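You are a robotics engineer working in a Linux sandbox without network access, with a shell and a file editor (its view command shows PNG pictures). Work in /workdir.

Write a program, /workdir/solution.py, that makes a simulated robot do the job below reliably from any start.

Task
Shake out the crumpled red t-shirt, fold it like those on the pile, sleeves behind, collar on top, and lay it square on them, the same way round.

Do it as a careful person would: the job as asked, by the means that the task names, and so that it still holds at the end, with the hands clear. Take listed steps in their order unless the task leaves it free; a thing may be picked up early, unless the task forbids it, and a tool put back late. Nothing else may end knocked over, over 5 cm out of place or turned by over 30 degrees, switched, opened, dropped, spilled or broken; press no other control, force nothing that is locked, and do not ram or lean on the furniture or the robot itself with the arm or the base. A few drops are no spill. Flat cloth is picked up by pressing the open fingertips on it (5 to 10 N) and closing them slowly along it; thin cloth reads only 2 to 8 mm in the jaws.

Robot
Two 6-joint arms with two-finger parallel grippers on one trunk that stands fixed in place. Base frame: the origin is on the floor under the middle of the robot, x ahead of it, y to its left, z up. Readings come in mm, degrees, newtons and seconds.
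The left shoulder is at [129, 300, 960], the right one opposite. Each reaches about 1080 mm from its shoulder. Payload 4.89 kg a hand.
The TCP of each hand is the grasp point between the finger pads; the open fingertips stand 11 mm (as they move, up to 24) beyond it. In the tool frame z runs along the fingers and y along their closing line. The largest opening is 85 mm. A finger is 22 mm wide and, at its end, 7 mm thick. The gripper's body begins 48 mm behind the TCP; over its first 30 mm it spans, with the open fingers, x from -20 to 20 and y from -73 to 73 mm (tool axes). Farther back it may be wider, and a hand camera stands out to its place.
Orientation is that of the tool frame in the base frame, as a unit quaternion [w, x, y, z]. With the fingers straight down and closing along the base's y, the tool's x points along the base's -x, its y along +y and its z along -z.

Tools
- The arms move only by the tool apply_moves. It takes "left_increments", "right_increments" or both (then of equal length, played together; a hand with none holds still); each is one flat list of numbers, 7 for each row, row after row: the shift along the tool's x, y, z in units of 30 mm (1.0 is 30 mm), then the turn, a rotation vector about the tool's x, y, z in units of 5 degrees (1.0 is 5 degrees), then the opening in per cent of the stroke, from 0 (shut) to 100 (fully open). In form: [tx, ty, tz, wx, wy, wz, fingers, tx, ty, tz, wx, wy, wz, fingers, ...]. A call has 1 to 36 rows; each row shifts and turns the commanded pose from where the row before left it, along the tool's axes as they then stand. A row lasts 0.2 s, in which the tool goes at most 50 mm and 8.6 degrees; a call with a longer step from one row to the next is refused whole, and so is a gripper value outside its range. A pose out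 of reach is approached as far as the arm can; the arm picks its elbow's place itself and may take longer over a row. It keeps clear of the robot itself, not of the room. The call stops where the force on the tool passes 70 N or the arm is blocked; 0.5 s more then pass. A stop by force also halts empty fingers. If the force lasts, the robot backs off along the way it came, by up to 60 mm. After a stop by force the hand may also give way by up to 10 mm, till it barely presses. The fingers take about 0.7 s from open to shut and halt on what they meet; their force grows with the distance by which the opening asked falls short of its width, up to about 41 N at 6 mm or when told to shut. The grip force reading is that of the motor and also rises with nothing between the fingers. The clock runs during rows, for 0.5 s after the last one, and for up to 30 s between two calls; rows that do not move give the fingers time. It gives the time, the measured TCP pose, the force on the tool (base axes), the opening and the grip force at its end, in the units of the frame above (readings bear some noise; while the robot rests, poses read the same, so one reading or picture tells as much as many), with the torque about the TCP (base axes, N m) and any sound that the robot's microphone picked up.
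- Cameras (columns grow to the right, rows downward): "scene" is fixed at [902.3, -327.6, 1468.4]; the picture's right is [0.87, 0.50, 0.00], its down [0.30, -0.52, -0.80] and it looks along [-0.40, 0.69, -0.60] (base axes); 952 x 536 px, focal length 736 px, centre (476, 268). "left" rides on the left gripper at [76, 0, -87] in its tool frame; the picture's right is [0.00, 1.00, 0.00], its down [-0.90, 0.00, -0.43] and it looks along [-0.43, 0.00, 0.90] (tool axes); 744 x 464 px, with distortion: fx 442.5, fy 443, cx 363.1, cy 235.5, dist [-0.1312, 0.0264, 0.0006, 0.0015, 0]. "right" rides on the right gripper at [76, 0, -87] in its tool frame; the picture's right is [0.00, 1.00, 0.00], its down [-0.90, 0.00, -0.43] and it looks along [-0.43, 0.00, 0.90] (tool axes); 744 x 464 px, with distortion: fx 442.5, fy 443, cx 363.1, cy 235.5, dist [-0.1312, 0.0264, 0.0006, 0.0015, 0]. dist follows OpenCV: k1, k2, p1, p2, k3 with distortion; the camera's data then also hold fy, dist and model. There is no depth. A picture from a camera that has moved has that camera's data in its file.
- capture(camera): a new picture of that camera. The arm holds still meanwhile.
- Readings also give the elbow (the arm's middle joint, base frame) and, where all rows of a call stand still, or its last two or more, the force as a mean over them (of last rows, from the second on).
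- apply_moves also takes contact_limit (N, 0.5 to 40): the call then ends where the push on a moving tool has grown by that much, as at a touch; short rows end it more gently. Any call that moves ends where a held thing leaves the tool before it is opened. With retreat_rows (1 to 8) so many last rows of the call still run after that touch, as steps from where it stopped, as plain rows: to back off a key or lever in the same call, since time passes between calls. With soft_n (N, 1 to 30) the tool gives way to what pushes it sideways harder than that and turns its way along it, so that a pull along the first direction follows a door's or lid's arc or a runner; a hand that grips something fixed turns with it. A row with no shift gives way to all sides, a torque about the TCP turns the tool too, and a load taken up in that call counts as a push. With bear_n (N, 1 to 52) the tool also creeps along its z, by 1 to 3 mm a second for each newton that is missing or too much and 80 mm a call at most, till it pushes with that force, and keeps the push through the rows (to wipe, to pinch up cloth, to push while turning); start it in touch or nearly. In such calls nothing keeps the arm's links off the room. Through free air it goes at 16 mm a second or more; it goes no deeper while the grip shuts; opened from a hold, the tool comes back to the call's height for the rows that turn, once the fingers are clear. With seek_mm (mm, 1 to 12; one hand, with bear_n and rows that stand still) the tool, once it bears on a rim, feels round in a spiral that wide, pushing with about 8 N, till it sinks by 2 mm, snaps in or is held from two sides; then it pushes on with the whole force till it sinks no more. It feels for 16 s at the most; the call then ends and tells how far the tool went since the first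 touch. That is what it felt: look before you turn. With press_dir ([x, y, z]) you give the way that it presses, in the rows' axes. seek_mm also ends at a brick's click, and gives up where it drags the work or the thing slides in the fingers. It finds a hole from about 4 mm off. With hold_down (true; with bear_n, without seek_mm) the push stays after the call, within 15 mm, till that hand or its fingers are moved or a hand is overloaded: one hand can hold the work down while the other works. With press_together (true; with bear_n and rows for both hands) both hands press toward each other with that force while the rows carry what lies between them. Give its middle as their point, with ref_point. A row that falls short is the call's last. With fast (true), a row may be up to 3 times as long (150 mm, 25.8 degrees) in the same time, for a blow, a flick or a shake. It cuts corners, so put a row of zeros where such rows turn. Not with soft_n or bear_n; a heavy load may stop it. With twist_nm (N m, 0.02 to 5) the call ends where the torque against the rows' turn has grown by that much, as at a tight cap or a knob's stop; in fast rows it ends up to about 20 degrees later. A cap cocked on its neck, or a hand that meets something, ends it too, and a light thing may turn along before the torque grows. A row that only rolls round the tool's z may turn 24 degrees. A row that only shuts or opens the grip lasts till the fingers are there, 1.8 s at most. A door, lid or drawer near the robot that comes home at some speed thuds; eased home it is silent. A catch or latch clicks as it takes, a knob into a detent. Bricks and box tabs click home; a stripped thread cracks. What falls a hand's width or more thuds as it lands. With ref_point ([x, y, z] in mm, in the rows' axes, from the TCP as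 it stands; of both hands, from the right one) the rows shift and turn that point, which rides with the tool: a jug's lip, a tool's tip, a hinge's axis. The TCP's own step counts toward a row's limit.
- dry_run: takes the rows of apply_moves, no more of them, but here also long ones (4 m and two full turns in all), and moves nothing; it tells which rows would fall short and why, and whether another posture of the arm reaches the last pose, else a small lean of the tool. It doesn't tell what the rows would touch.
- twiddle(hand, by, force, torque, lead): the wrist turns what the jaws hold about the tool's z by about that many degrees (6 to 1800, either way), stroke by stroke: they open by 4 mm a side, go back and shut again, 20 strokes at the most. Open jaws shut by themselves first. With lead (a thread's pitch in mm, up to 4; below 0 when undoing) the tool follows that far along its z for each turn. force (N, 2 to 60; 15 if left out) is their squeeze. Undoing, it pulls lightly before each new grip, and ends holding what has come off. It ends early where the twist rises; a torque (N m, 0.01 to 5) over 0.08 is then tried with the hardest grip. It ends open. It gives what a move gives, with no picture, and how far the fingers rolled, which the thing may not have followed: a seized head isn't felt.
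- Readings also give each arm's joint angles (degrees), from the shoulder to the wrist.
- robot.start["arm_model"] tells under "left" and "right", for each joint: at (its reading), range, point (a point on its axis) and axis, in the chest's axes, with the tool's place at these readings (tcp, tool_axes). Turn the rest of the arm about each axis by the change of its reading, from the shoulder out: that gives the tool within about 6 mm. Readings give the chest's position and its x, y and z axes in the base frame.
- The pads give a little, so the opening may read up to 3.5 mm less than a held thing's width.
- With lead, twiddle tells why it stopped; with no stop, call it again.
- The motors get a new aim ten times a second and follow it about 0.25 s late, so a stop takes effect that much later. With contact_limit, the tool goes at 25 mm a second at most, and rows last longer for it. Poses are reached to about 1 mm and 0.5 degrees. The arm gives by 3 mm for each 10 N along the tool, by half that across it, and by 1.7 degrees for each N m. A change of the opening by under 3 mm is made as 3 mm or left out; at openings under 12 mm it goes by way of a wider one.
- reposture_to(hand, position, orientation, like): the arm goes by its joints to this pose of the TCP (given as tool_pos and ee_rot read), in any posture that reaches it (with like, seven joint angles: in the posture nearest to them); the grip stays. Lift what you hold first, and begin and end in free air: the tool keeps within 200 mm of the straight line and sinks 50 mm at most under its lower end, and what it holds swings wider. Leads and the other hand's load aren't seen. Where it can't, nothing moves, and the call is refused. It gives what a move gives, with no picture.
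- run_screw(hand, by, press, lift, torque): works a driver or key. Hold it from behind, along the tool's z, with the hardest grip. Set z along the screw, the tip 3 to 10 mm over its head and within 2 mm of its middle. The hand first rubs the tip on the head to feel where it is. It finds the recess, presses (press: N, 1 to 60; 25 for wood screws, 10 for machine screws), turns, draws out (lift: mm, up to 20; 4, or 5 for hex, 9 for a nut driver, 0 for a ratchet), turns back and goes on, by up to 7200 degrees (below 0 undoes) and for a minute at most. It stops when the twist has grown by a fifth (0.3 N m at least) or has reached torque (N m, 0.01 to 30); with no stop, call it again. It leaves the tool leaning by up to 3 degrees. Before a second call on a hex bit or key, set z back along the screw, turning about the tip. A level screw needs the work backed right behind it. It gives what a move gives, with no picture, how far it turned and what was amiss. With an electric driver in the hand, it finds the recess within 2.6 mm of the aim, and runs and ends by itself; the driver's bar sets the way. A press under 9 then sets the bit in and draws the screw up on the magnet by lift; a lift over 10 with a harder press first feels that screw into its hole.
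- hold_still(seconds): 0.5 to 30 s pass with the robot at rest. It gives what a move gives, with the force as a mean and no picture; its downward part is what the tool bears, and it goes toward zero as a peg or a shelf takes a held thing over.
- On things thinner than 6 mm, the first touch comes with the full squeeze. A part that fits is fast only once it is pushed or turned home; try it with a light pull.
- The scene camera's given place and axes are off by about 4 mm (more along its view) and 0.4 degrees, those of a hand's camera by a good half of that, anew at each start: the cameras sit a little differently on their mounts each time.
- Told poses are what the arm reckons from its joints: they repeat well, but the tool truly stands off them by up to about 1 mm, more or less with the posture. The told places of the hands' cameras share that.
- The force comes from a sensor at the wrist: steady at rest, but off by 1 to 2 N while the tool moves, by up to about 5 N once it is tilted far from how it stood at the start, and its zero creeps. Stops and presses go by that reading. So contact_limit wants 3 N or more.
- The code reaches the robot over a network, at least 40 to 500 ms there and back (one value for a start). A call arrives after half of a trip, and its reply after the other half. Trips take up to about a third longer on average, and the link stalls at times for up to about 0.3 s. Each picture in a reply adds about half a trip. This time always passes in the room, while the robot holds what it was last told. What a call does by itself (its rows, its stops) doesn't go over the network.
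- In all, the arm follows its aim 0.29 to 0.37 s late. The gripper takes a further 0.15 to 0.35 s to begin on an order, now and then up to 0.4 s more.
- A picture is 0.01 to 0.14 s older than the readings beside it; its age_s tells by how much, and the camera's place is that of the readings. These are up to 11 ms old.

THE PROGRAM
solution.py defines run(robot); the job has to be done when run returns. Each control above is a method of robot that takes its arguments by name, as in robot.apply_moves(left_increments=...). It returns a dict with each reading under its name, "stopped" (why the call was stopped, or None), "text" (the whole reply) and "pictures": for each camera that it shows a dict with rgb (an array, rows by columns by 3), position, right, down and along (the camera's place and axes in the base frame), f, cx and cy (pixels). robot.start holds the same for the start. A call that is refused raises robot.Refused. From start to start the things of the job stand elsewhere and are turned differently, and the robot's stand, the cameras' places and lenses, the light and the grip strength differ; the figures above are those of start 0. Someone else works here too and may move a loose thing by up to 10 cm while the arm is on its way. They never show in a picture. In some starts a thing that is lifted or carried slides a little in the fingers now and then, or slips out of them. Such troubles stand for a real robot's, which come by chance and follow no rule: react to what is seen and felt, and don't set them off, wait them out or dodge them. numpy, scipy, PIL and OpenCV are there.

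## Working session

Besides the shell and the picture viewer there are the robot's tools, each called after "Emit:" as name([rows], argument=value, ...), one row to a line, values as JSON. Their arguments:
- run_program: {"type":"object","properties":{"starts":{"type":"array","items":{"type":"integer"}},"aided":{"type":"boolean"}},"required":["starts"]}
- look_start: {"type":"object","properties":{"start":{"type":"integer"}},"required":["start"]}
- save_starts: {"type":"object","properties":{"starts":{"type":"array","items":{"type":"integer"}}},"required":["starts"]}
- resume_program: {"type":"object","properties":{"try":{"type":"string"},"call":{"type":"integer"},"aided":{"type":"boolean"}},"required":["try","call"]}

Start 0 reads:
t: 0.0
left_tool_pos: [565.4, 555.1, 1036.5]
left_ee_rot: [0.0, 0.001, 1.0, 0.0]
left_contact_force: [0.0, 0.0, 0.0]
left_wrist_torque: [0.0, 0.0, 0.0]
left_width: 85.2
left_grasp_force: 0.1
left_joint angles: [-29.8, 3.8, 0.0, 101.8, 105.6, 90.0, -29.9]
left_elbow: [88.0, 428.0, 1384.1]
right_tool_pos: [554.3, -78.0, 1046.5]
right_ee_rot: [0.001, 0.0, 1.0, 0.0]
right_contact_force: [0.0, 0.0, 0.0]
right_wrist_torque: [0.0, 0.0, 0.0]
right_width: 85.2
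right_grasp_force: 0.1
right_joint angles: [21.8, 14.0, 0.0, 88.3, 102.4, 90.0, 21.8]
right_elbow: [153.0, -374.9, 1372.1]
chest position: [0.0, -0.0, 959.9]
chest axes: [[1.0, -0.0004, 0.0], [0.0004, 1.0, 0.0], [0.0, 0.0, 1.0]]
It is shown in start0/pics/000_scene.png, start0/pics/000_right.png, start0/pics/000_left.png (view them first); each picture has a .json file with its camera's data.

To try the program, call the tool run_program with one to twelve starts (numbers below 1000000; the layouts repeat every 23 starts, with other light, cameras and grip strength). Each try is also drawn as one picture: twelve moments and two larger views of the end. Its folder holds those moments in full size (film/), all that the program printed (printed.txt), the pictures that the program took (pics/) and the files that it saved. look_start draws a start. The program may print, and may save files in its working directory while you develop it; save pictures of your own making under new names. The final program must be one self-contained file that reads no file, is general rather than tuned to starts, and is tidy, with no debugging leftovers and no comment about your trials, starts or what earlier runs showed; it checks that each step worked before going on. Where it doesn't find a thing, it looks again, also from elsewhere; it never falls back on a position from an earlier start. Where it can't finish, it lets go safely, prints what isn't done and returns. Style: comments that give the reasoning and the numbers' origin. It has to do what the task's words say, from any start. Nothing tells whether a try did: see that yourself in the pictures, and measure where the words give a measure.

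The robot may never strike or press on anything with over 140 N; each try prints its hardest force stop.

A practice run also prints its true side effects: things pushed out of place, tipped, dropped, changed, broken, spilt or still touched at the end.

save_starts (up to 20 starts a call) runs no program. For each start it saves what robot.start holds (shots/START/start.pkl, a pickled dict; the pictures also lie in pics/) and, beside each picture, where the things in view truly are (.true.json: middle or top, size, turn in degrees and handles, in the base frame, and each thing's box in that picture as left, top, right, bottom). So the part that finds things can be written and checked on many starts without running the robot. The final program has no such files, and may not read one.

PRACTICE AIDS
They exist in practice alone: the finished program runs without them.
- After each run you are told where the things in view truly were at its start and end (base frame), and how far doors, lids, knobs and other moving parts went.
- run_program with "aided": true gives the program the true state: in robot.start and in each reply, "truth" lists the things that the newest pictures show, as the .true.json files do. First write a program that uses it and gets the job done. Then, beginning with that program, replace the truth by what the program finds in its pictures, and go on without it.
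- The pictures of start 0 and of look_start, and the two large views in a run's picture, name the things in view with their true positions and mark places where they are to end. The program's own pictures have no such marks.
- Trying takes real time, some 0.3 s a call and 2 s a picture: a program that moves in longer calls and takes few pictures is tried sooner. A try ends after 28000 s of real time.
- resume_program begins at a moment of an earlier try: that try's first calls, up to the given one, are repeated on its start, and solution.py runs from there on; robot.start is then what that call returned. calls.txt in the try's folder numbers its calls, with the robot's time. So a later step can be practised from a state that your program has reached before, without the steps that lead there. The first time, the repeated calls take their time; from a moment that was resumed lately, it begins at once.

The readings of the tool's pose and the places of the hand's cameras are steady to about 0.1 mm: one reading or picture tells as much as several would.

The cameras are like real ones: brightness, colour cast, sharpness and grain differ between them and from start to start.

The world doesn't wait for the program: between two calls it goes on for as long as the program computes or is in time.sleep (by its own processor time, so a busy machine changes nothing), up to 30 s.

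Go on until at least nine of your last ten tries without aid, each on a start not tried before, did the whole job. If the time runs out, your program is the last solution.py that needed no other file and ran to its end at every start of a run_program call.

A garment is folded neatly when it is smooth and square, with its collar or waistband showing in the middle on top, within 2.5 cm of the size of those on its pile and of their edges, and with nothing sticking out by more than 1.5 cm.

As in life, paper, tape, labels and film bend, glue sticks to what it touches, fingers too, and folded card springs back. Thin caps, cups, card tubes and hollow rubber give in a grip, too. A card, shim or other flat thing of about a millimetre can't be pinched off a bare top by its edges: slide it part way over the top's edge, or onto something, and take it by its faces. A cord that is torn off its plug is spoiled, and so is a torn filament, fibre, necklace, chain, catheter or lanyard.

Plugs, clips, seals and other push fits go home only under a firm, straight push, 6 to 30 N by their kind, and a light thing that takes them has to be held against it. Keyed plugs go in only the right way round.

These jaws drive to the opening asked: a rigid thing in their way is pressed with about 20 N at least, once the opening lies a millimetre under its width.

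```bash
cd /workdir; ls -laR . | head -50; cat start0/pics/*.json; nproc; free -g; python3 -V
```

```text
.:
total 16
drwxr-xr-x  4 agent agent 4096 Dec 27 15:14 .
drwxr-xr-x 22 root  root  4096 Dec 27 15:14 ..
drwxr-xr-x  2 agent agent 4096 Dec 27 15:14 pics
drwxr-xr-x  3 agent agent 4096 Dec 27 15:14 start0

./pics:
total 8
drwxr-xr-x 2 agent agent 4096 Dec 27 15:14 .
drwxr-xr-x 4 agent agent 4096 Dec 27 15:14 ..

./start0:
total 12
drwxr-xr-x 3 agent agent 4096 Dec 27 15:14 .
drwxr-xr-x 4 agent agent 4096 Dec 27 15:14 ..
drwxr-xr-x 2 agent agent 4096 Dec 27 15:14 pics

./start0/pics:
total 1584
drwxr-xr-x 2 agent agent   4096 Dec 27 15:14 .
drwxr-xr-x 3 agent agent   4096 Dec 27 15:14 ..
-rw-r--r-- 1 agent agent    271 Jan  1  1970 000_left.json
-rw-r--r-- 1 agent agent 453087 Jan  1  1970 000_left.png
-rw-r--r-- 1 agent agent    270 Jan  1  1970 000_right.json
-rw-r--r-- 1 agent agent 482946 Jan  1  1970 000_right.png
-rw-r--r-- 1 agent agent    195 Jan  1  1970 000_scene.json
-rw-r--r-- 1 agent agent 661941 Jan  1  1970 000_scene.png
{"position": [489.7, 555.6, 1124.8], "right": [0.0009, 1.0, 0.0023], "down": [0.9028, -0.0018, 0.4301], "along": [0.4301, 0.0017, -0.9028], "f": 442.5, "cx": 363.1, "cy": 235.5, "fy": 443.0, "dist": [-0.1312, 0.0264, 0.0006, 0.0015, 0], "model": "radial", "age_s": 0.039}{"position": [479.0, -78.5, 1133.6], "right": [-0.0016, 1.0, 0.0014], "down": [0.9021, 0.0009, 0.4316], "along": [0.4316, 0.002, -0.9021], "f": 442.5, "cx": 363.1, "cy": 235.5, "fy": 443.0, "dist": [-0.1312, 0.0264, 0.0006, 0.0015, 0], "model": "radial", "age_s": 0.037}{"position": [902.3, -327.6, 1468.4], "right": [0.8662, 0.4997, 0.0], "down": [0.302, -0.5235, -0.7967], "along": [-0.3981, 0.6901, -0.6044], "f": 736.3, "cx": 476.0, "cy": 268.0, "age_s": 0.085}2
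               total        used        free      shared  buff/cache   available
Mem:               3           0           3           0           0           3
Swap:              0           0           0
Python 3.13.15
```

View /workdir/start0/pics/000_scene.png

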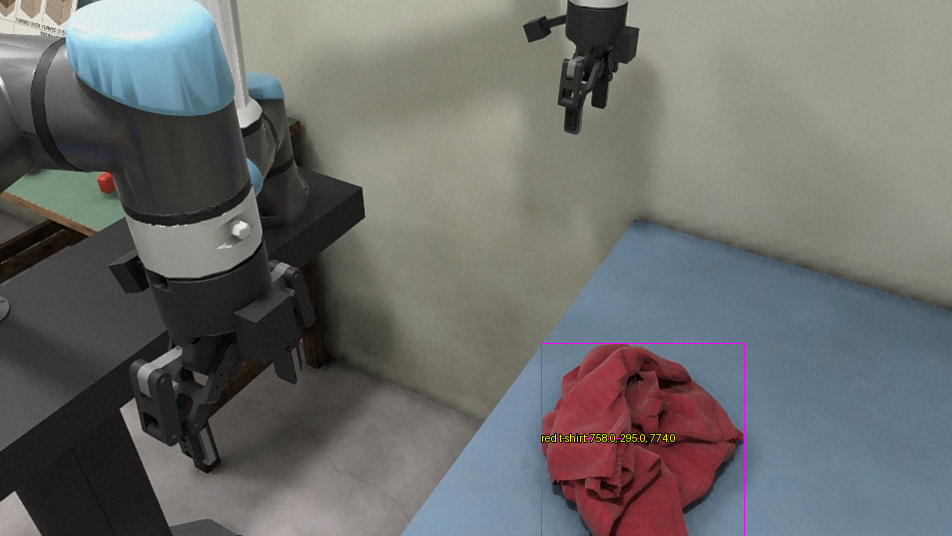

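View /workdir/start0/pics/000_right.png

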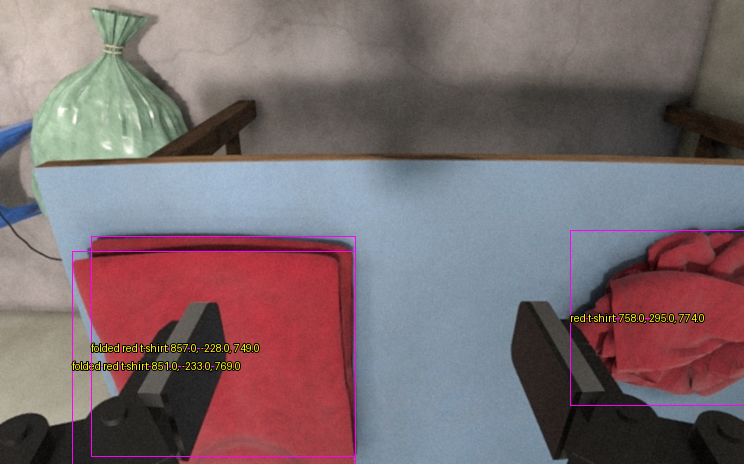

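View /workdir/start0/pics/000_left.png

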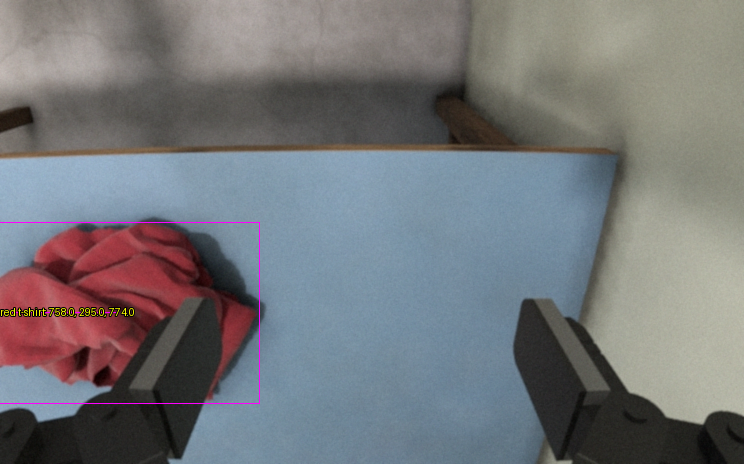

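Emit:
save_starts(starts=[0,1,2,3,4,5,6,7,8,9,10,11,12,13,14,15,16,17,18,19])

```text
shots/0: start.pkl, pics/000_scene.true.json, pics/000_right.true.json, pics/000_left.true.json
shots/1: start.pkl, pics/000_scene.true.json, pics/000_right.true.json, pics/000_left.true.json
shots/2: start.pkl, pics/000_scene.true.json, pics/000_right.true.json, pics/000_left.true.json
shots/3: start.pkl, pics/000_scene.true.json, pics/000_right.true.json, pics/000_left.true.json
shots/4: start.pkl, pics/000_scene.true.json, pics/000_right.true.json, pics/000_left.true.json
shots/5: start.pkl, pics/000_scene.true.json, pics/000_right.true.json, pics/000_left.true.json
shots/6: start.pkl, pics/000_scene.true.json, pics/000_right.true.json, pics/000_left.true.json
shots/7: start.pkl, pics/000_scene.true.json, pics/000_right.true.json, pics/000_left.true.json
shots/8: start.pkl, pics/000_scene.true.json, pics/000_right.true.json, pics/000_left.true.json
shots/9: start.pkl, pics/000_scene.true.json, pics/000_right.true.json, pics/000_left.true.json
shots/10: start.pkl, pics/000_scene.true.json, pics/000_right.true.json, pics/000_left.true.json
shots/11: start.pkl, pics/000_scene.true.json, pics/000_right.true.json, pics/000_left.true.json
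shots/12: start.pkl, pics/000_scene.true.json, pics/000_right.true.json, pics/000_left.true.json
shots/13: start.pkl, pics/000_scene.true.json, pics/000_right.true.json, pics/000_left.true.json
shots/14: start.pkl, pics/000_scene.true.json, pics/000_right.true.json, pics/000_left.true.json
shots/15: start.pkl, pics/000_scene.true.json, pics/000_right.true.json, pics/000_left.true.json
shots/16: start.pkl, pics/000_scene.true.json, pics/000_right.true.json, pics/000_left.true.json
shots/17: start.pkl, pics/000_scene.true.json, pics/000_right.true.json, pics/000_left.true.json
shots/18: start.pkl, pics/000_scene.true.json, pics/000_right.true.json, pics/000_left.true.json
shots/19: start.pkl, pics/000_scene.true.json, pics/000_right.true.json, pics/000_left.true.json
```

Emit:
look_start(start=1)

```text
t: 0.0
left_tool_pos: [552.0, 517.5, 1110.6]
left_ee_rot: [0.0, 0.0, 1.0, 0.0]
left_contact_force: [0.0, 0.0, 0.0]
left_wrist_torque: [0.0, 0.0, 0.0]
left_width: 85.2
left_grasp_force: 0.1
left_joint angles: [-26.7, -1.0, 0.0, 95.7, 94.7, 90.0, -26.7]
left_elbow: [57.0, 409.9, 1385.0]
right_tool_pos: [471.6, -46.5, 1106.7]
right_ee_rot: [0.0, 0.0, 1.0, 0.0]
right_contact_force: [0.0, 0.0, 0.0]
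right_wrist_torque: [0.0, 0.0, 0.0]
right_width: 85.2
right_grasp_force: 0.1
right_joint angles: [28.3, 6.6, 0.0, 88.3, 94.9, 90.0, 28.2]
right_elbow: [99.9, -391.0, 1382.0]
chest position: [-0.1, 0.2, 960.1]
chest axes: [[1.0, 0.0, 0.0], [0.0, 1.0, 0.0], [0.0, 0.0, 1.0]]
pictures: runs/002_start1/pics/000_scene.png, runs/002_start1/pics/000_right.png, runs/002_start1/pics/000_left.png
```

Emit:
save_starts(starts=[20,21,22,23,24,46])

```text
shots/20: start.pkl, pics/000_scene.true.json, pics/000_right.true.json, pics/000_left.true.json
shots/21: start.pkl, pics/000_scene.true.json, pics/000_right.true.json, pics/000_left.true.json
shots/22: start.pkl, pics/000_scene.true.json, pics/000_right.true.json, pics/000_left.true.json
shots/23: start.pkl, pics/000_scene.true.json, pics/000_right.true.json, pics/000_left.true.json
shots/24: start.pkl, pics/000_scene.true.json, pics/000_right.true.json, pics/000_left.true.json
shots/46: start.pkl, pics/000_scene.true.json, pics/000_right.true.json, pics/000_left.true.json
```

```bash
cd /workdir; ls shots/0 shots/0/pics runs; cat shots/0/pics/*.true.json; python3 -c "
import pickle
s=pickle.load(open('shots/0/start.pkl','rb'))
for k,v in s.items():
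    if k=='pictures':
        for c,p in v.items(): print(c,{a:(b if a!='rgb' else b.shape) for a,b in p.items()})
    else: print(k,':',v)
"; pip list 2>/dev/null; which gcc g++ cc clang
```

```text
runs:
002_start1

shots/0:
pics
start.pkl

shots/0/pics:
000_left.json
000_left.png
000_left.true.json
000_right.json
000_right.png
000_right.true.json
000_scene.json
000_scene.png
000_scene.true.json
{"time_s": 0.0, "things": [{"name": "red t-shirt", "centre": [758.0, 295.0, 774.0], "corners": [[803.0, 130.0, 756.0], [885.0, 373.0, 750.0], [756.0, 443.0, 758.0], [660.0, 265.0, 750.0]], "top_z": 843.0, "own_corners": [[867.0, 195.0, 742.0], [879.0, 365.0, 742.0], [770.0, 276.0, 777.0], [700.0, 189.0, 789.0]], "lies_open": 0.15, "neck": [769.0, 349.0, 802.0], "box": [-22, 222, 259, 403]}, {"name": "folded red t-shirt", "centre": [851.0, -233.0, 769.0], "size": [286.0, 372.0, 20.0], "yaw": -89.0, "tilt": 0, "foot_top_z": [760.0, 779.0]}, {"name": "folded red t-shirt", "centre": [857.0, -228.0, 749.0], "size": [286.0, 372.0, 20.0], "yaw": -91.0, "tilt": 0, "foot_top_z": [736.0, 762.0]}]}{"time_s": 0.0, "things": [{"name": "red t-shirt", "centre": [758.0, 295.0, 774.0], "corners": [[803.0, 130.0, 756.0], [885.0, 373.0, 750.0], [756.0, 443.0, 758.0], [660.0, 265.0, 750.0]], "top_z": 843.0, "own_corners": [[867.0, 195.0, 742.0], [879.0, 365.0, 742.0], [770.0, 276.0, 777.0], [700.0, 189.0, 789.0]], "lies_open": 0.15, "neck": [769.0, 349.0, 802.0], "box": [570, 230, 757, 405]}, {"name": "folded red t-shirt", "centre": [851.0, -233.0, 769.0], "size": [286.0, 372.0, 20.0], "yaw": -89.0, "tilt": 0, "foot_top_z": [760.0, 779.0], "box": [72, 251, 355, 485]}, {"name": "folded red t-shirt", "centre": [857.0, -228.0, 749.0], "size": [286.0, 372.0, 20.0], "yaw": -91.0, "tilt": 0, "foot_top_z":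 [736.0, 762.0], "box": [91, 236, 355, 456]}]}{"time_s": 0.0, "things": [{"name": "red t-shirt", "centre": [758.0, 295.0, 774.0], "corners": [[803.0, 130.0, 756.0], [885.0, 373.0, 750.0], [756.0, 443.0, 758.0], [660.0, 265.0, 750.0]], "top_z": 843.0, "own_corners": [[867.0, 195.0, 742.0], [879.0, 365.0, 742.0], [770.0, 276.0, 777.0], [700.0, 189.0, 789.0]], "lies_open": 0.15, "neck": [769.0, 349.0, 802.0], "box": [541, 343, 744, 536]}, {"name": "folded red t-shirt", "centre": [851.0, -233.0, 769.0], "size": [286.0, 372.0, 20.0], "yaw": -89.0, "tilt": 0, "foot_top_z": [760.0, 779.0]}, {"name": "folded red t-shirt", "centre": [857.0, -228.0, 749.0], "size": [286.0, 372.0, 20.0], "yaw": -91.0, "tilt": 0, "foot_top_z": [736.0, 762.0]}]}stopped : None
text : t: 0.0
left_tool_pos: [565.4, 555.1, 1036.5]
left_ee_rot: [0.0, 0.001, 1.0, 0.0]
left_contact_force: [0.0, 0.0, 0.0]
left_wrist_torque: [0.0, 0.0, 0.0]
left_width: 85.2
left_grasp_force: 0.1
left_joint angles: [-29.8, 3.8, 0.0, 101.8, 105.6, 90.0, -29.9]
left_elbow: [88.0, 428.0, 1384.1]
right_tool_pos: [554.3, -78.0, 1046.5]
right_ee_rot: [0.001, 0.0, 1.0, 0.0]
right_contact_force: [0.0, 0.0, 0.0]
right_wrist_torque: [0.0, 0.0, 0.0]
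right_width: 85.2
right_grasp_force: 0.1
right_joint angles: [21.8, 14.0, 0.0, 88.3, 102.4, 90.0, 21.8]
right_elbow: [153.0, -374.9, 1372.1]
chest position: [0.0, -0.0, 959.9]
chest axes: [[1.0, -0.0004, 0.0], [0.0004, 1.0, 0.0], [0.0, 0.0, 1.0]]
t : 0.0
left_tool_pos : [565.4, 555.1, 1036.5]
left_ee_rot : [0.0, 0.001, 1.0, 0.0]
left_contact_force : [0.0, 0.0, 0.0]
left_wrist_torque : [0.0, 0.0, 0.0]
left_width : 85.2
left_grasp_force : 0.1
left_joint angles : [-29.8, 3.8, 0.0, 101.8, 105.6, 90.0, -29.9]
left_elbow : [88.0, 428.0, 1384.1]
right_tool_pos : [554.3, -78.0, 1046.5]
right_ee_rot : [0.001, 0.0, 1.0, 0.0]
right_contact_force : [0.0, 0.0, 0.0]
right_wrist_torque : [0.0, 0.0, 0.0]
right_width : 85.2
right_grasp_force : 0.1
right_joint angles : [21.8, 14.0, 0.0, 88.3, 102.4, 90.0, 21.8]
right_elbow : [153.0, -374.9, 1372.1]
chest position : [0.0, -0.0, 959.9]
chest axes : [[1.0, -0.0004, 0.0], [0.0004, 1.0, 0.0], [0.0, 0.0, 1.0]]
scene {'position': array([ 902.3, -327.6, 1468.4]), 'right': array([0.8662, 0.4997, 0.    ]), 'down': array([ 0.302 , -0.5235, -0.7967]), 'along': array([-0.3981,  0.6901, -0.6044]), 'f': 736.3, 'cx': 476.0, 'cy': 268.0, 'age_s': 0.085, 'rgb': (536, 952, 3)}
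right {'position': array([ 479. ,  -78.5, 1133.6]), 'right': array([-0.0016,  1.    ,  0.0014]), 'down': array([9.021e-01, 9.000e-04, 4.316e-01]), 'along': array([ 0.4316,  0.002 , -0.9021]), 'f': 442.5, 'cx': 363.1, 'cy': 235.5, 'fy': 443.0, 'dist': array([-0.1312,  0.0264,  0.0006,  0.0015,  0.    ]), 'model': 'radial', 'age_s': 0.037, 'rgb': (464, 744, 3)}
left {'position': array([ 489.7,  555.6, 1124.8]), 'right': array([9.0e-04, 1.0e+00, 2.3e-03]), 'down': array([ 0.9028, -0.0018,  0.4301]), 'along': array([ 0.4301,  0.0017, -0.9028]), 'f': 442.5, 'cx': 363.1, 'cy': 235.5, 'fy': 443.0, 'dist': array([-0.1312,  0.0264,  0.0006,  0.0015,  0.    ]), 'model': 'radial', 'age_s': 0.039, 'rgb': (464, 744, 3)}
arm_model : {'left': {'at': [-29.83, 3.8, 0.0, 101.83, 105.63, 90.05, -29.92], 'range': [[-170.0, 170.0], [-95.0, 112.0], [0.0, 0.0], [2.0, 164.0], [-66.0, 273.0], [-170.0, 170.0], [-175.0, 175.0]], 'point': [[60.0, 420.0, 0.0], [128.7, 300.3, 0.0], [128.7, 300.3, 0.0], [87.9, 427.9, 424.1], [415.4, 615.7, 318.4], [478.6, 505.6, 318.4], [565.3, 555.4, 218.4]], 'axis': [[0.0, 0.0, -1.0], [-0.4975, 0.8675, 0.0], [0.0, 0.0, 0.0], [-0.4975, 0.8675, 0.0], [0.4975, -0.8675, 0.0], [0.8675, 0.4975, -0.0001], [0.0005, -0.0006, 1.0]], 'slides': [False, False, False, False, False, False, False], 'tcp': [565.2, 555.5, 76.4], 'tool_axes': [[-1.0, 0.0016, 0.0005], [0.0016, 1.0, 0.0006], [-0.0005, 0.0006, -1.0]]}, 'right': {'at': [21.84, 14.04, 0.0, 88.32, 102.42, 90.04, 21.78], 'range': [[-170.0, 170.0], [-95.0, 112.0], [0.0, 0.0], [2.0, 164.0], [-66.0, 273.0], [-170.0, 170.0], [-175.0, 175.0]], 'point': [[60.0, -420.0, 0.0], [8.7, -291.9, 0.0], [8.7, -291.9, 0.0], [153.1, -375.2, 412.3], [508.5, -232.7, 328.4], [461.3, -114.8, 328.4], [554.2, -77.6, 228.5]], 'axis': [[0.0, 0.0, 1.0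], [-0.372, 0.9282, 0.0], [0.0, 0.0, 0.0], [-0.372, 0.9282, 0.0], [0.372, -0.9282, 0.0], [-0.9282, -0.372, -0.0011], [0.0013, -0.0003, -1.0]], 'slides': [False, False, False, False, False, False, False], 'tcp': [554.4, -77.7, 86.5], 'tool_axes': [[-1.0, -0.001, -0.0013], [-0.001, 1.0, -0.0003], [0.0013, -0.0003, -1.0]]}}which: no gcc in (/usr/local/sbin:/usr/local/bin:/usr/sbin:/usr/bin:/sbin:/bin)
which: no g++ in (/usr/local/sbin:/usr/local/bin:/usr/sbin:/usr/bin:/sbin:/bin)
which: no cc in (/usr/local/sbin:/usr/local/bin:/usr/sbin:/usr/bin:/sbin:/bin)
which: no clang in (/usr/local/sbin:/usr/local/bin:/usr/sbin:/usr/bin:/sbin:/bin)
```

```bash
cd /workdir; python3 -c "
import numpy, scipy, cv2, PIL
print(numpy.__version__, scipy.__version__, cv2.__version__, PIL.__version__)
import pkgutil
print([m.name for m in pkgutil.iter_modules() if 'site-packages' in str(m.module_finder)])
"
mkdir -p dev out
cat > dev/m0.py <<'E'
import pickle, json, numpy as np, cv2
ids=list(range(25))+[46]
ims=[]
for i in ids:
    s=pickle.load(open(f'shots/{i}/start.pkl','rb'))
    t=json.load(open(f'shots/{i}/pics/000_scene.true.json'))['things']
    sc=s['pictures']['scene']
    print(i,'cam',sc['position'],np.round(sc['along'],2),round(sc['f']),'L',s['left_tool_pos'],'R',s['right_tool_pos'],'chest',s['chest position'], s['chest axes'][0])
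    for th in t:
        print('    ',th['name'],th['centre'],th.get('size'),th.get('yaw'),th.get('foot_top_z'),th.get('top_z'),th.get('lies_open'))
    row=[cv2.resize(s['pictures'][c]['rgb'],(w,232)) for c,w in (('scene',412),('right',372),('left',372))]
    r=np.hstack(row)[:,:,::-1].copy()
    cv2.putText(r,str(i),(5,25),0,0.9,(0,255,255),2)
    ims.append(r)
for k in range(0,len(ims),6):
    cv2.imwrite(f'out/m{k//6}.png',np.vstack(ims[k:k+6]))
E
python3 dev/m0.py
```

```text
2.3.5 1.16.1 4.12.0 12.3.0
['OpenGL', 'PIL', 'absl', 'etils', 'fsspec', 'glfw', 'importlib_resources', 'mujoco', 'numpy', 'scipy', 'typing_extensions', 'zipp']
0 cam [ 902.3 -327.6 1468.4] [-0.4   0.69 -0.6 ] 736 L [565.4, 555.1, 1036.5] R [554.3, -78.0, 1046.5] chest [0.0, -0.0, 959.9] [1.0, -0.0004, 0.0]
     red t-shirt [758.0, 295.0, 774.0] None None None 843.0 0.15
     folded red t-shirt [851.0, -233.0, 769.0] [286.0, 372.0, 20.0] -89.0 [760.0, 779.0] None None
     folded red t-shirt [857.0, -228.0, 749.0] [286.0, 372.0, 20.0] -91.0 [736.0, 762.0] None None
1 cam [1166.   101.1 1546.4] [-0.67  0.13 -0.73] 736 L [552.0, 517.5, 1110.6] R [471.6, -46.5, 1106.7] chest [-0.1, 0.2, 960.1] [1.0, 0.0, 0.0]
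     red t-shirt [773.0, 256.0, 774.0] None None None 843.0 0.15
2 cam [1023.3 -387.9 1353. ] [-0.51  0.7  -0.49] 736 L [491.3, 402.3, 1063.3] R [608.9, -111.2, 1006.5] chest [-0.1, 0.0, 960.0] [1.0, -0.0004, 0.0]
     red t-shirt [759.0, 219.0, 774.0] None None None 843.0 0.15
     folded red t-shirt [851.0, -233.0, 769.0] [286.0, 372.0, 20.0] -89.0 [760.0, 779.0] None None
     folded red t-shirt [857.0, -228.0, 749.0] [286.0, 372.0, 20.0] -91.0 [736.0, 762.0] None None
3 cam [1097.7  492.9 1597.4] [-0.62 -0.2  -0.76] 736 L [560.1, 580.7, 1044.5] R [473.6, -22.6, 1104.2] chest [-0.0, 0.1, 959.9] [1.0, -0.0004, 0.0]
     red t-shirt [760.0, 278.0, 774.0] None None None 843.0 0.15
4 cam [ 856.4  555.7 1531.6] [-0.36 -0.49 -0.79] 736 L [482.8, 384.8, 1017.7] R [559.5, -38.4, 1042.1] chest [0.1, -0.1, 959.9] [1.0, -0.0004, 0.0]
     red t-shirt [819.0, 208.0, 774.0] None None None 843.0 0.15
5 cam [1177.2  -53.5 1552.5] [-0.64  0.24 -0.73] 736 L [594.4, 449.1, 1101.1] R [622.3, -104.9, 1020.7] chest [0.3, -0.0, 959.9] [1.0, -0.0004, 0.0]
     red t-shirt [799.0, 234.0, 774.0] None None None 843.0 0.15
     folded red t-shirt [901.0, -283.0, 769.0] [286.0, 372.0, 20.0] -89.0 [760.0, 779.0] None None
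     folded red t-shirt [907.0, -278.0, 749.0] [286.0, 372.0, 20.0] -91.0 [736.0, 762.0] None None
6 cam [1132.1  429.  1403.7] [-0.65 -0.31 -0.69] 728 L [517.8, 329.2, 1036.1] R [556.4, -69.1, 1006.6] chest [-0.0, -0.1, 960.1] [1.0, -0.0004, 0.0]
     red t-shirt [822.0, 235.0, 774.0] None None None 843.0 0.15
     folded red t-shirt [851.0, -283.0, 769.0] [286.0, 372.0, 20.0] -89.0 [760.0, 779.0] None None
     folded red t-shirt [857.0, -278.0, 749.0] [286.0, 372.0, 20.0] -91.0 [736.0, 762.0] None None
7 cam [ 796.4 -414.5 1407.1] [-0.22  0.84 -0.49] 736 L [395.3, 490.2, 1089.3] R [558.9, -41.4, 1038.3] chest [0.0, -0.0, 959.9] [1.0, -0.0004, 0.0]
     red t-shirt [799.0, 338.0, 774.0] None None None 843.0 0.15
     folded red t-shirt [851.0, -133.0, 769.0] [286.0, 372.0, 20.0] -89.0 [760.0, 779.0] None None
     folded red t-shirt [857.0, -128.0, 749.0] [286.0, 372.0, 20.0] -91.0 [736.0, 762.0] None None
8 cam [1095.4  395.2 1573.7] [-0.58 -0.22 -0.78] 736 L [638.2, 469.2, 1070.1] R [542.6, -143.2, 1034.5] chest [-0.1, -0.0, 959.9] [1.0, -0.0004, 0.0]
     red t-shirt [789.0, 181.0, 774.0] None None None 843.0 0.15
     folded red t-shirt [851.0, -333.0, 769.0] [286.0, 372.0, 20.0] -89.0 [760.0, 779.0] None None
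9 cam [1057.  -88. 1522.] [-0.58  0.35 -0.74] 736 L [623.2, 442.8, 1092.5] R [560.4, -28.8, 1051.3] chest [0.1, -0.1, 960.1] [1.0, -0.0004, 0.0]
     red t-shirt [832.0, 321.0, 774.0] None None None 843.0 0.15
10 cam [1101.6 -210.1 1483.1] [-0.6   0.43 -0.68] 736 L [599.9, 472.9, 1011.8] R [551.6, -98.8, 1027.6] chest [0.2, -0.1, 960.1] [1.0, -0.0004, 0.0]
     red t-shirt [843.0, 295.0, 774.0] None None None 843.0 0.15
     folded red t-shirt [851.0, -233.0, 769.0] [286.0, 372.0, 20.0] -89.0 [760.0, 779.0] None None
     folded red t-shirt [857.0, -228.0, 749.0] [286.0, 372.0, 20.0] -91.0 [736.0, 762.0] None None
11 cam [ 910.8 -326.2 1376.9] [-0.39  0.77 -0.51] 736 L [565.3, 474.0, 1093.2] R [560.6, 5.1, 1013.1] chest [-0.1, -0.0, 960.1] [1.0, 0.0, 0.0]
     red t-shirt [757.0, 326.0, 774.0] None None None 843.0 0.16
     folded red t-shirt [851.0, -182.0, 769.0] [286.0, 372.0, 20.0] -89.0 [760.0, 779.0] None None
     folded red t-shirt [857.0, -178.0, 749.0] [286.0, 372.0, 20.0] -91.0 [736.0, 762.0] None None
12 cam [1106.8   43.2 1551.2] [-0.62  0.21 -0.76] 721 L [492.6, 520.0, 1072.5] R [560.4, 2.6, 1046.3] chest [0.1, 0.0, 960.1] [1.0, -0.0004, 0.0]
     red t-shirt [828.0, 308.0, 774.0] None None None 843.0 0.15
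13 cam [1125.4  540.4 1350. ] [-0.7  -0.4  -0.59] 677 L [461.8, 380.9, 1058.9] R [560.3, -17.1, 1091.3] chest [0.2, -0.0, 960.1] [1.0, -0.0004, 0.0]
     red t-shirt [740.0, 361.0, 774.0] None None None 843.0 0.16
14 cam [1072.6  574.5 1326.5] [-0.63 -0.54 -0.56] 736 L [521.7, 340.1, 1004.8] R [537.9, -159.8, 1013.5] chest [-0.1, -0.0, 959.9] [1.0, -0.0004, 0.0]
     red t-shirt [794.0, 136.0, 774.0] None None None 843.0 0.15
     folded red t-shirt [851.0, -333.0, 769.0] [286.0, 372.0, 20.0] -89.0 [760.0, 779.0] None None
     folded red t-shirt [857.0, -328.0, 749.0] [286.0, 372.0, 20.0] -91.0 [736.0, 762.0] None None
15 cam [ 871.8  492.1 1546.7] [-0.36 -0.5  -0.79] 736 L [616.1, 360.7, 1077.6] R [547.2, -123.4, 1030.3] chest [0.0, -0.0, 960.1] [1.0, -0.0004, 0.0]
     red t-shirt [790.0, 128.0, 774.0] None None None 843.0 0.15
16 cam [1098.2  276.9 1535. ] [-0.59 -0.05 -0.81] 736 L [645.3, 457.0, 1005.6] R [560.3, -2.6, 1043.7] chest [0.1, 0.0, 960.1] [1.0, -0.0004, 0.0]
     red t-shirt [777.0, 234.0, 774.0] None None None 843.0 0.15
17 cam [1156.1 -139.9 1483.4] [-0.64  0.32 -0.7 ] 736 L [655.0, 460.1, 1022.0] R [607.7, -132.6, 1081.4] chest [-0.2, -0.0, 960.1] [1.0, -0.0004, 0.0]
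     red t-shirt [764.0, 123.0, 774.0] None None None 843.0 0.15
     folded red t-shirt [851.0, -333.0, 769.0] [286.0, 372.0, 20.0] -89.0 [760.0, 779.0] None None
18 cam [ 834.  -441.8 1349.4] [-0.28  0.84 -0.46] 736 L [421.5, 436.4, 1059.3] R [557.1, -59.6, 1057.9] chest [-0.0, -0.0, 959.8] [1.0, -0.0004, 0.0]
     red t-shirt [762.0, 312.0, 774.0] None None None 843.0 0.15
     folded red t-shirt [851.0, -233.0, 769.0] [286.0, 372.0, 20.0] -89.0 [760.0, 779.0] None None
19 cam [ 929.4 -267.6 1492.9] [-0.4   0.65 -0.64] 736 L [466.4, 393.5, 1098.6] R [611.7, -44.1, 1011.6] chest [-0.2, -0.1, 960.0] [1.0, -0.0004, 0.0]
     red t-shirt [779.0, 316.0, 774.0] None None None 843.0 0.15
     folded red t-shirt [851.0, -233.0, 769.0] [286.0, 372.0, 20.0] -89.0 [760.0, 779.0] None None
     folded red t-shirt [857.0, -228.0, 749.0] [286.0, 372.0, 20.0] -91.0 [736.0, 762.0] None None
20 cam [1100.2   -9.8 1548.2] [-0.58  0.23 -0.78] 736 L [643.7, 477.0, 1079.9] R [554.0, -85.5, 1019.3] chest [0.1, 0.0, 960.1] [1.0, -0.0004, 0.0]
     red t-shirt [743.0, 140.0, 774.0] None None None 843.0 0.15
21 cam [1111.4 -571.6 1672.9] [-0.46  0.67 -0.59] 736 L [496.6, 515.2, 1052.4] R [551.2, -101.8, 1110.4] chest [0.0, -0.1, 960.0] [1.0, 0.0, 0.0]
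     red t-shirt [733.0, 260.0, 774.0] None None None 843.0 0.15
22 cam [1158.8  408.  1479.1] [-0.68 -0.18 -0.71] 736 L [472.0, 453.4, 1102.7] R [560.8, 3.2, 1028.4] chest [-0.0, -0.1, 959.8] [1.0, 0.0, 0.0]
     red t-shirt [785.0, 291.0, 774.0] None None None 843.0 0.15
23 cam [ 827.1 -425.4 1387.6] [-0.28  0.82 -0.5 ] 736 L [567.5, 461.9, 1082.4] R [553.7, -85.9, 1046.5] chest [-0.1, -0.0, 960.0] [1.0, -0.0004, 0.0]
     red t-shirt [758.0, 295.0, 774.0] None None None 843.0 0.15
     folded red t-shirt [851.0, -233.0, 769.0] [286.0, 372.0, 20.0] -89.0 [760.0, 779.0] None None
     folded red t-shirt [857.0, -228.0, 749.0] [286.0, 372.0, 20.0] -91.0 [736.0, 762.0] None None
24 cam [ 975.7 -181.7 1502.1] [-0.5   0.5  -0.71] 736 L [533.2, 490.6, 1014.3] R [558.8, -42.1, 1044.3] chest [-0.2, -0.0, 960.0] [1.0, -0.0004, 0.0]
     red t-shirt [774.0, 255.0, 774.0] None None None 843.0 0.15
     folded red t-shirt [851.0, -233.0, 769.0] [286.0, 372.0, 20.0] -89.0 [760.0, 779.0] None None
     folded red t-shirt [857.0, -228.0, 749.0] [286.0, 372.0, 20.0] -91.0 [736.0, 762.0] None None
46 cam [1152.9 -288.2 1365.4] [-0.68  0.53 -0.51] 736 L [588.7, 522.0, 1040.6] R [551.1, -102.1, 1073.7] chest [0.0, -0.1, 960.1] [1.0, -0.0004, 0.0]
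     red t-shirt [758.0, 295.0, 774.0] None None None 843.0 0.15
     folded red t-shirt [851.0, -233.0, 769.0] [286.0, 372.0, 20.0] -89.0 [760.0, 779.0] None None
```

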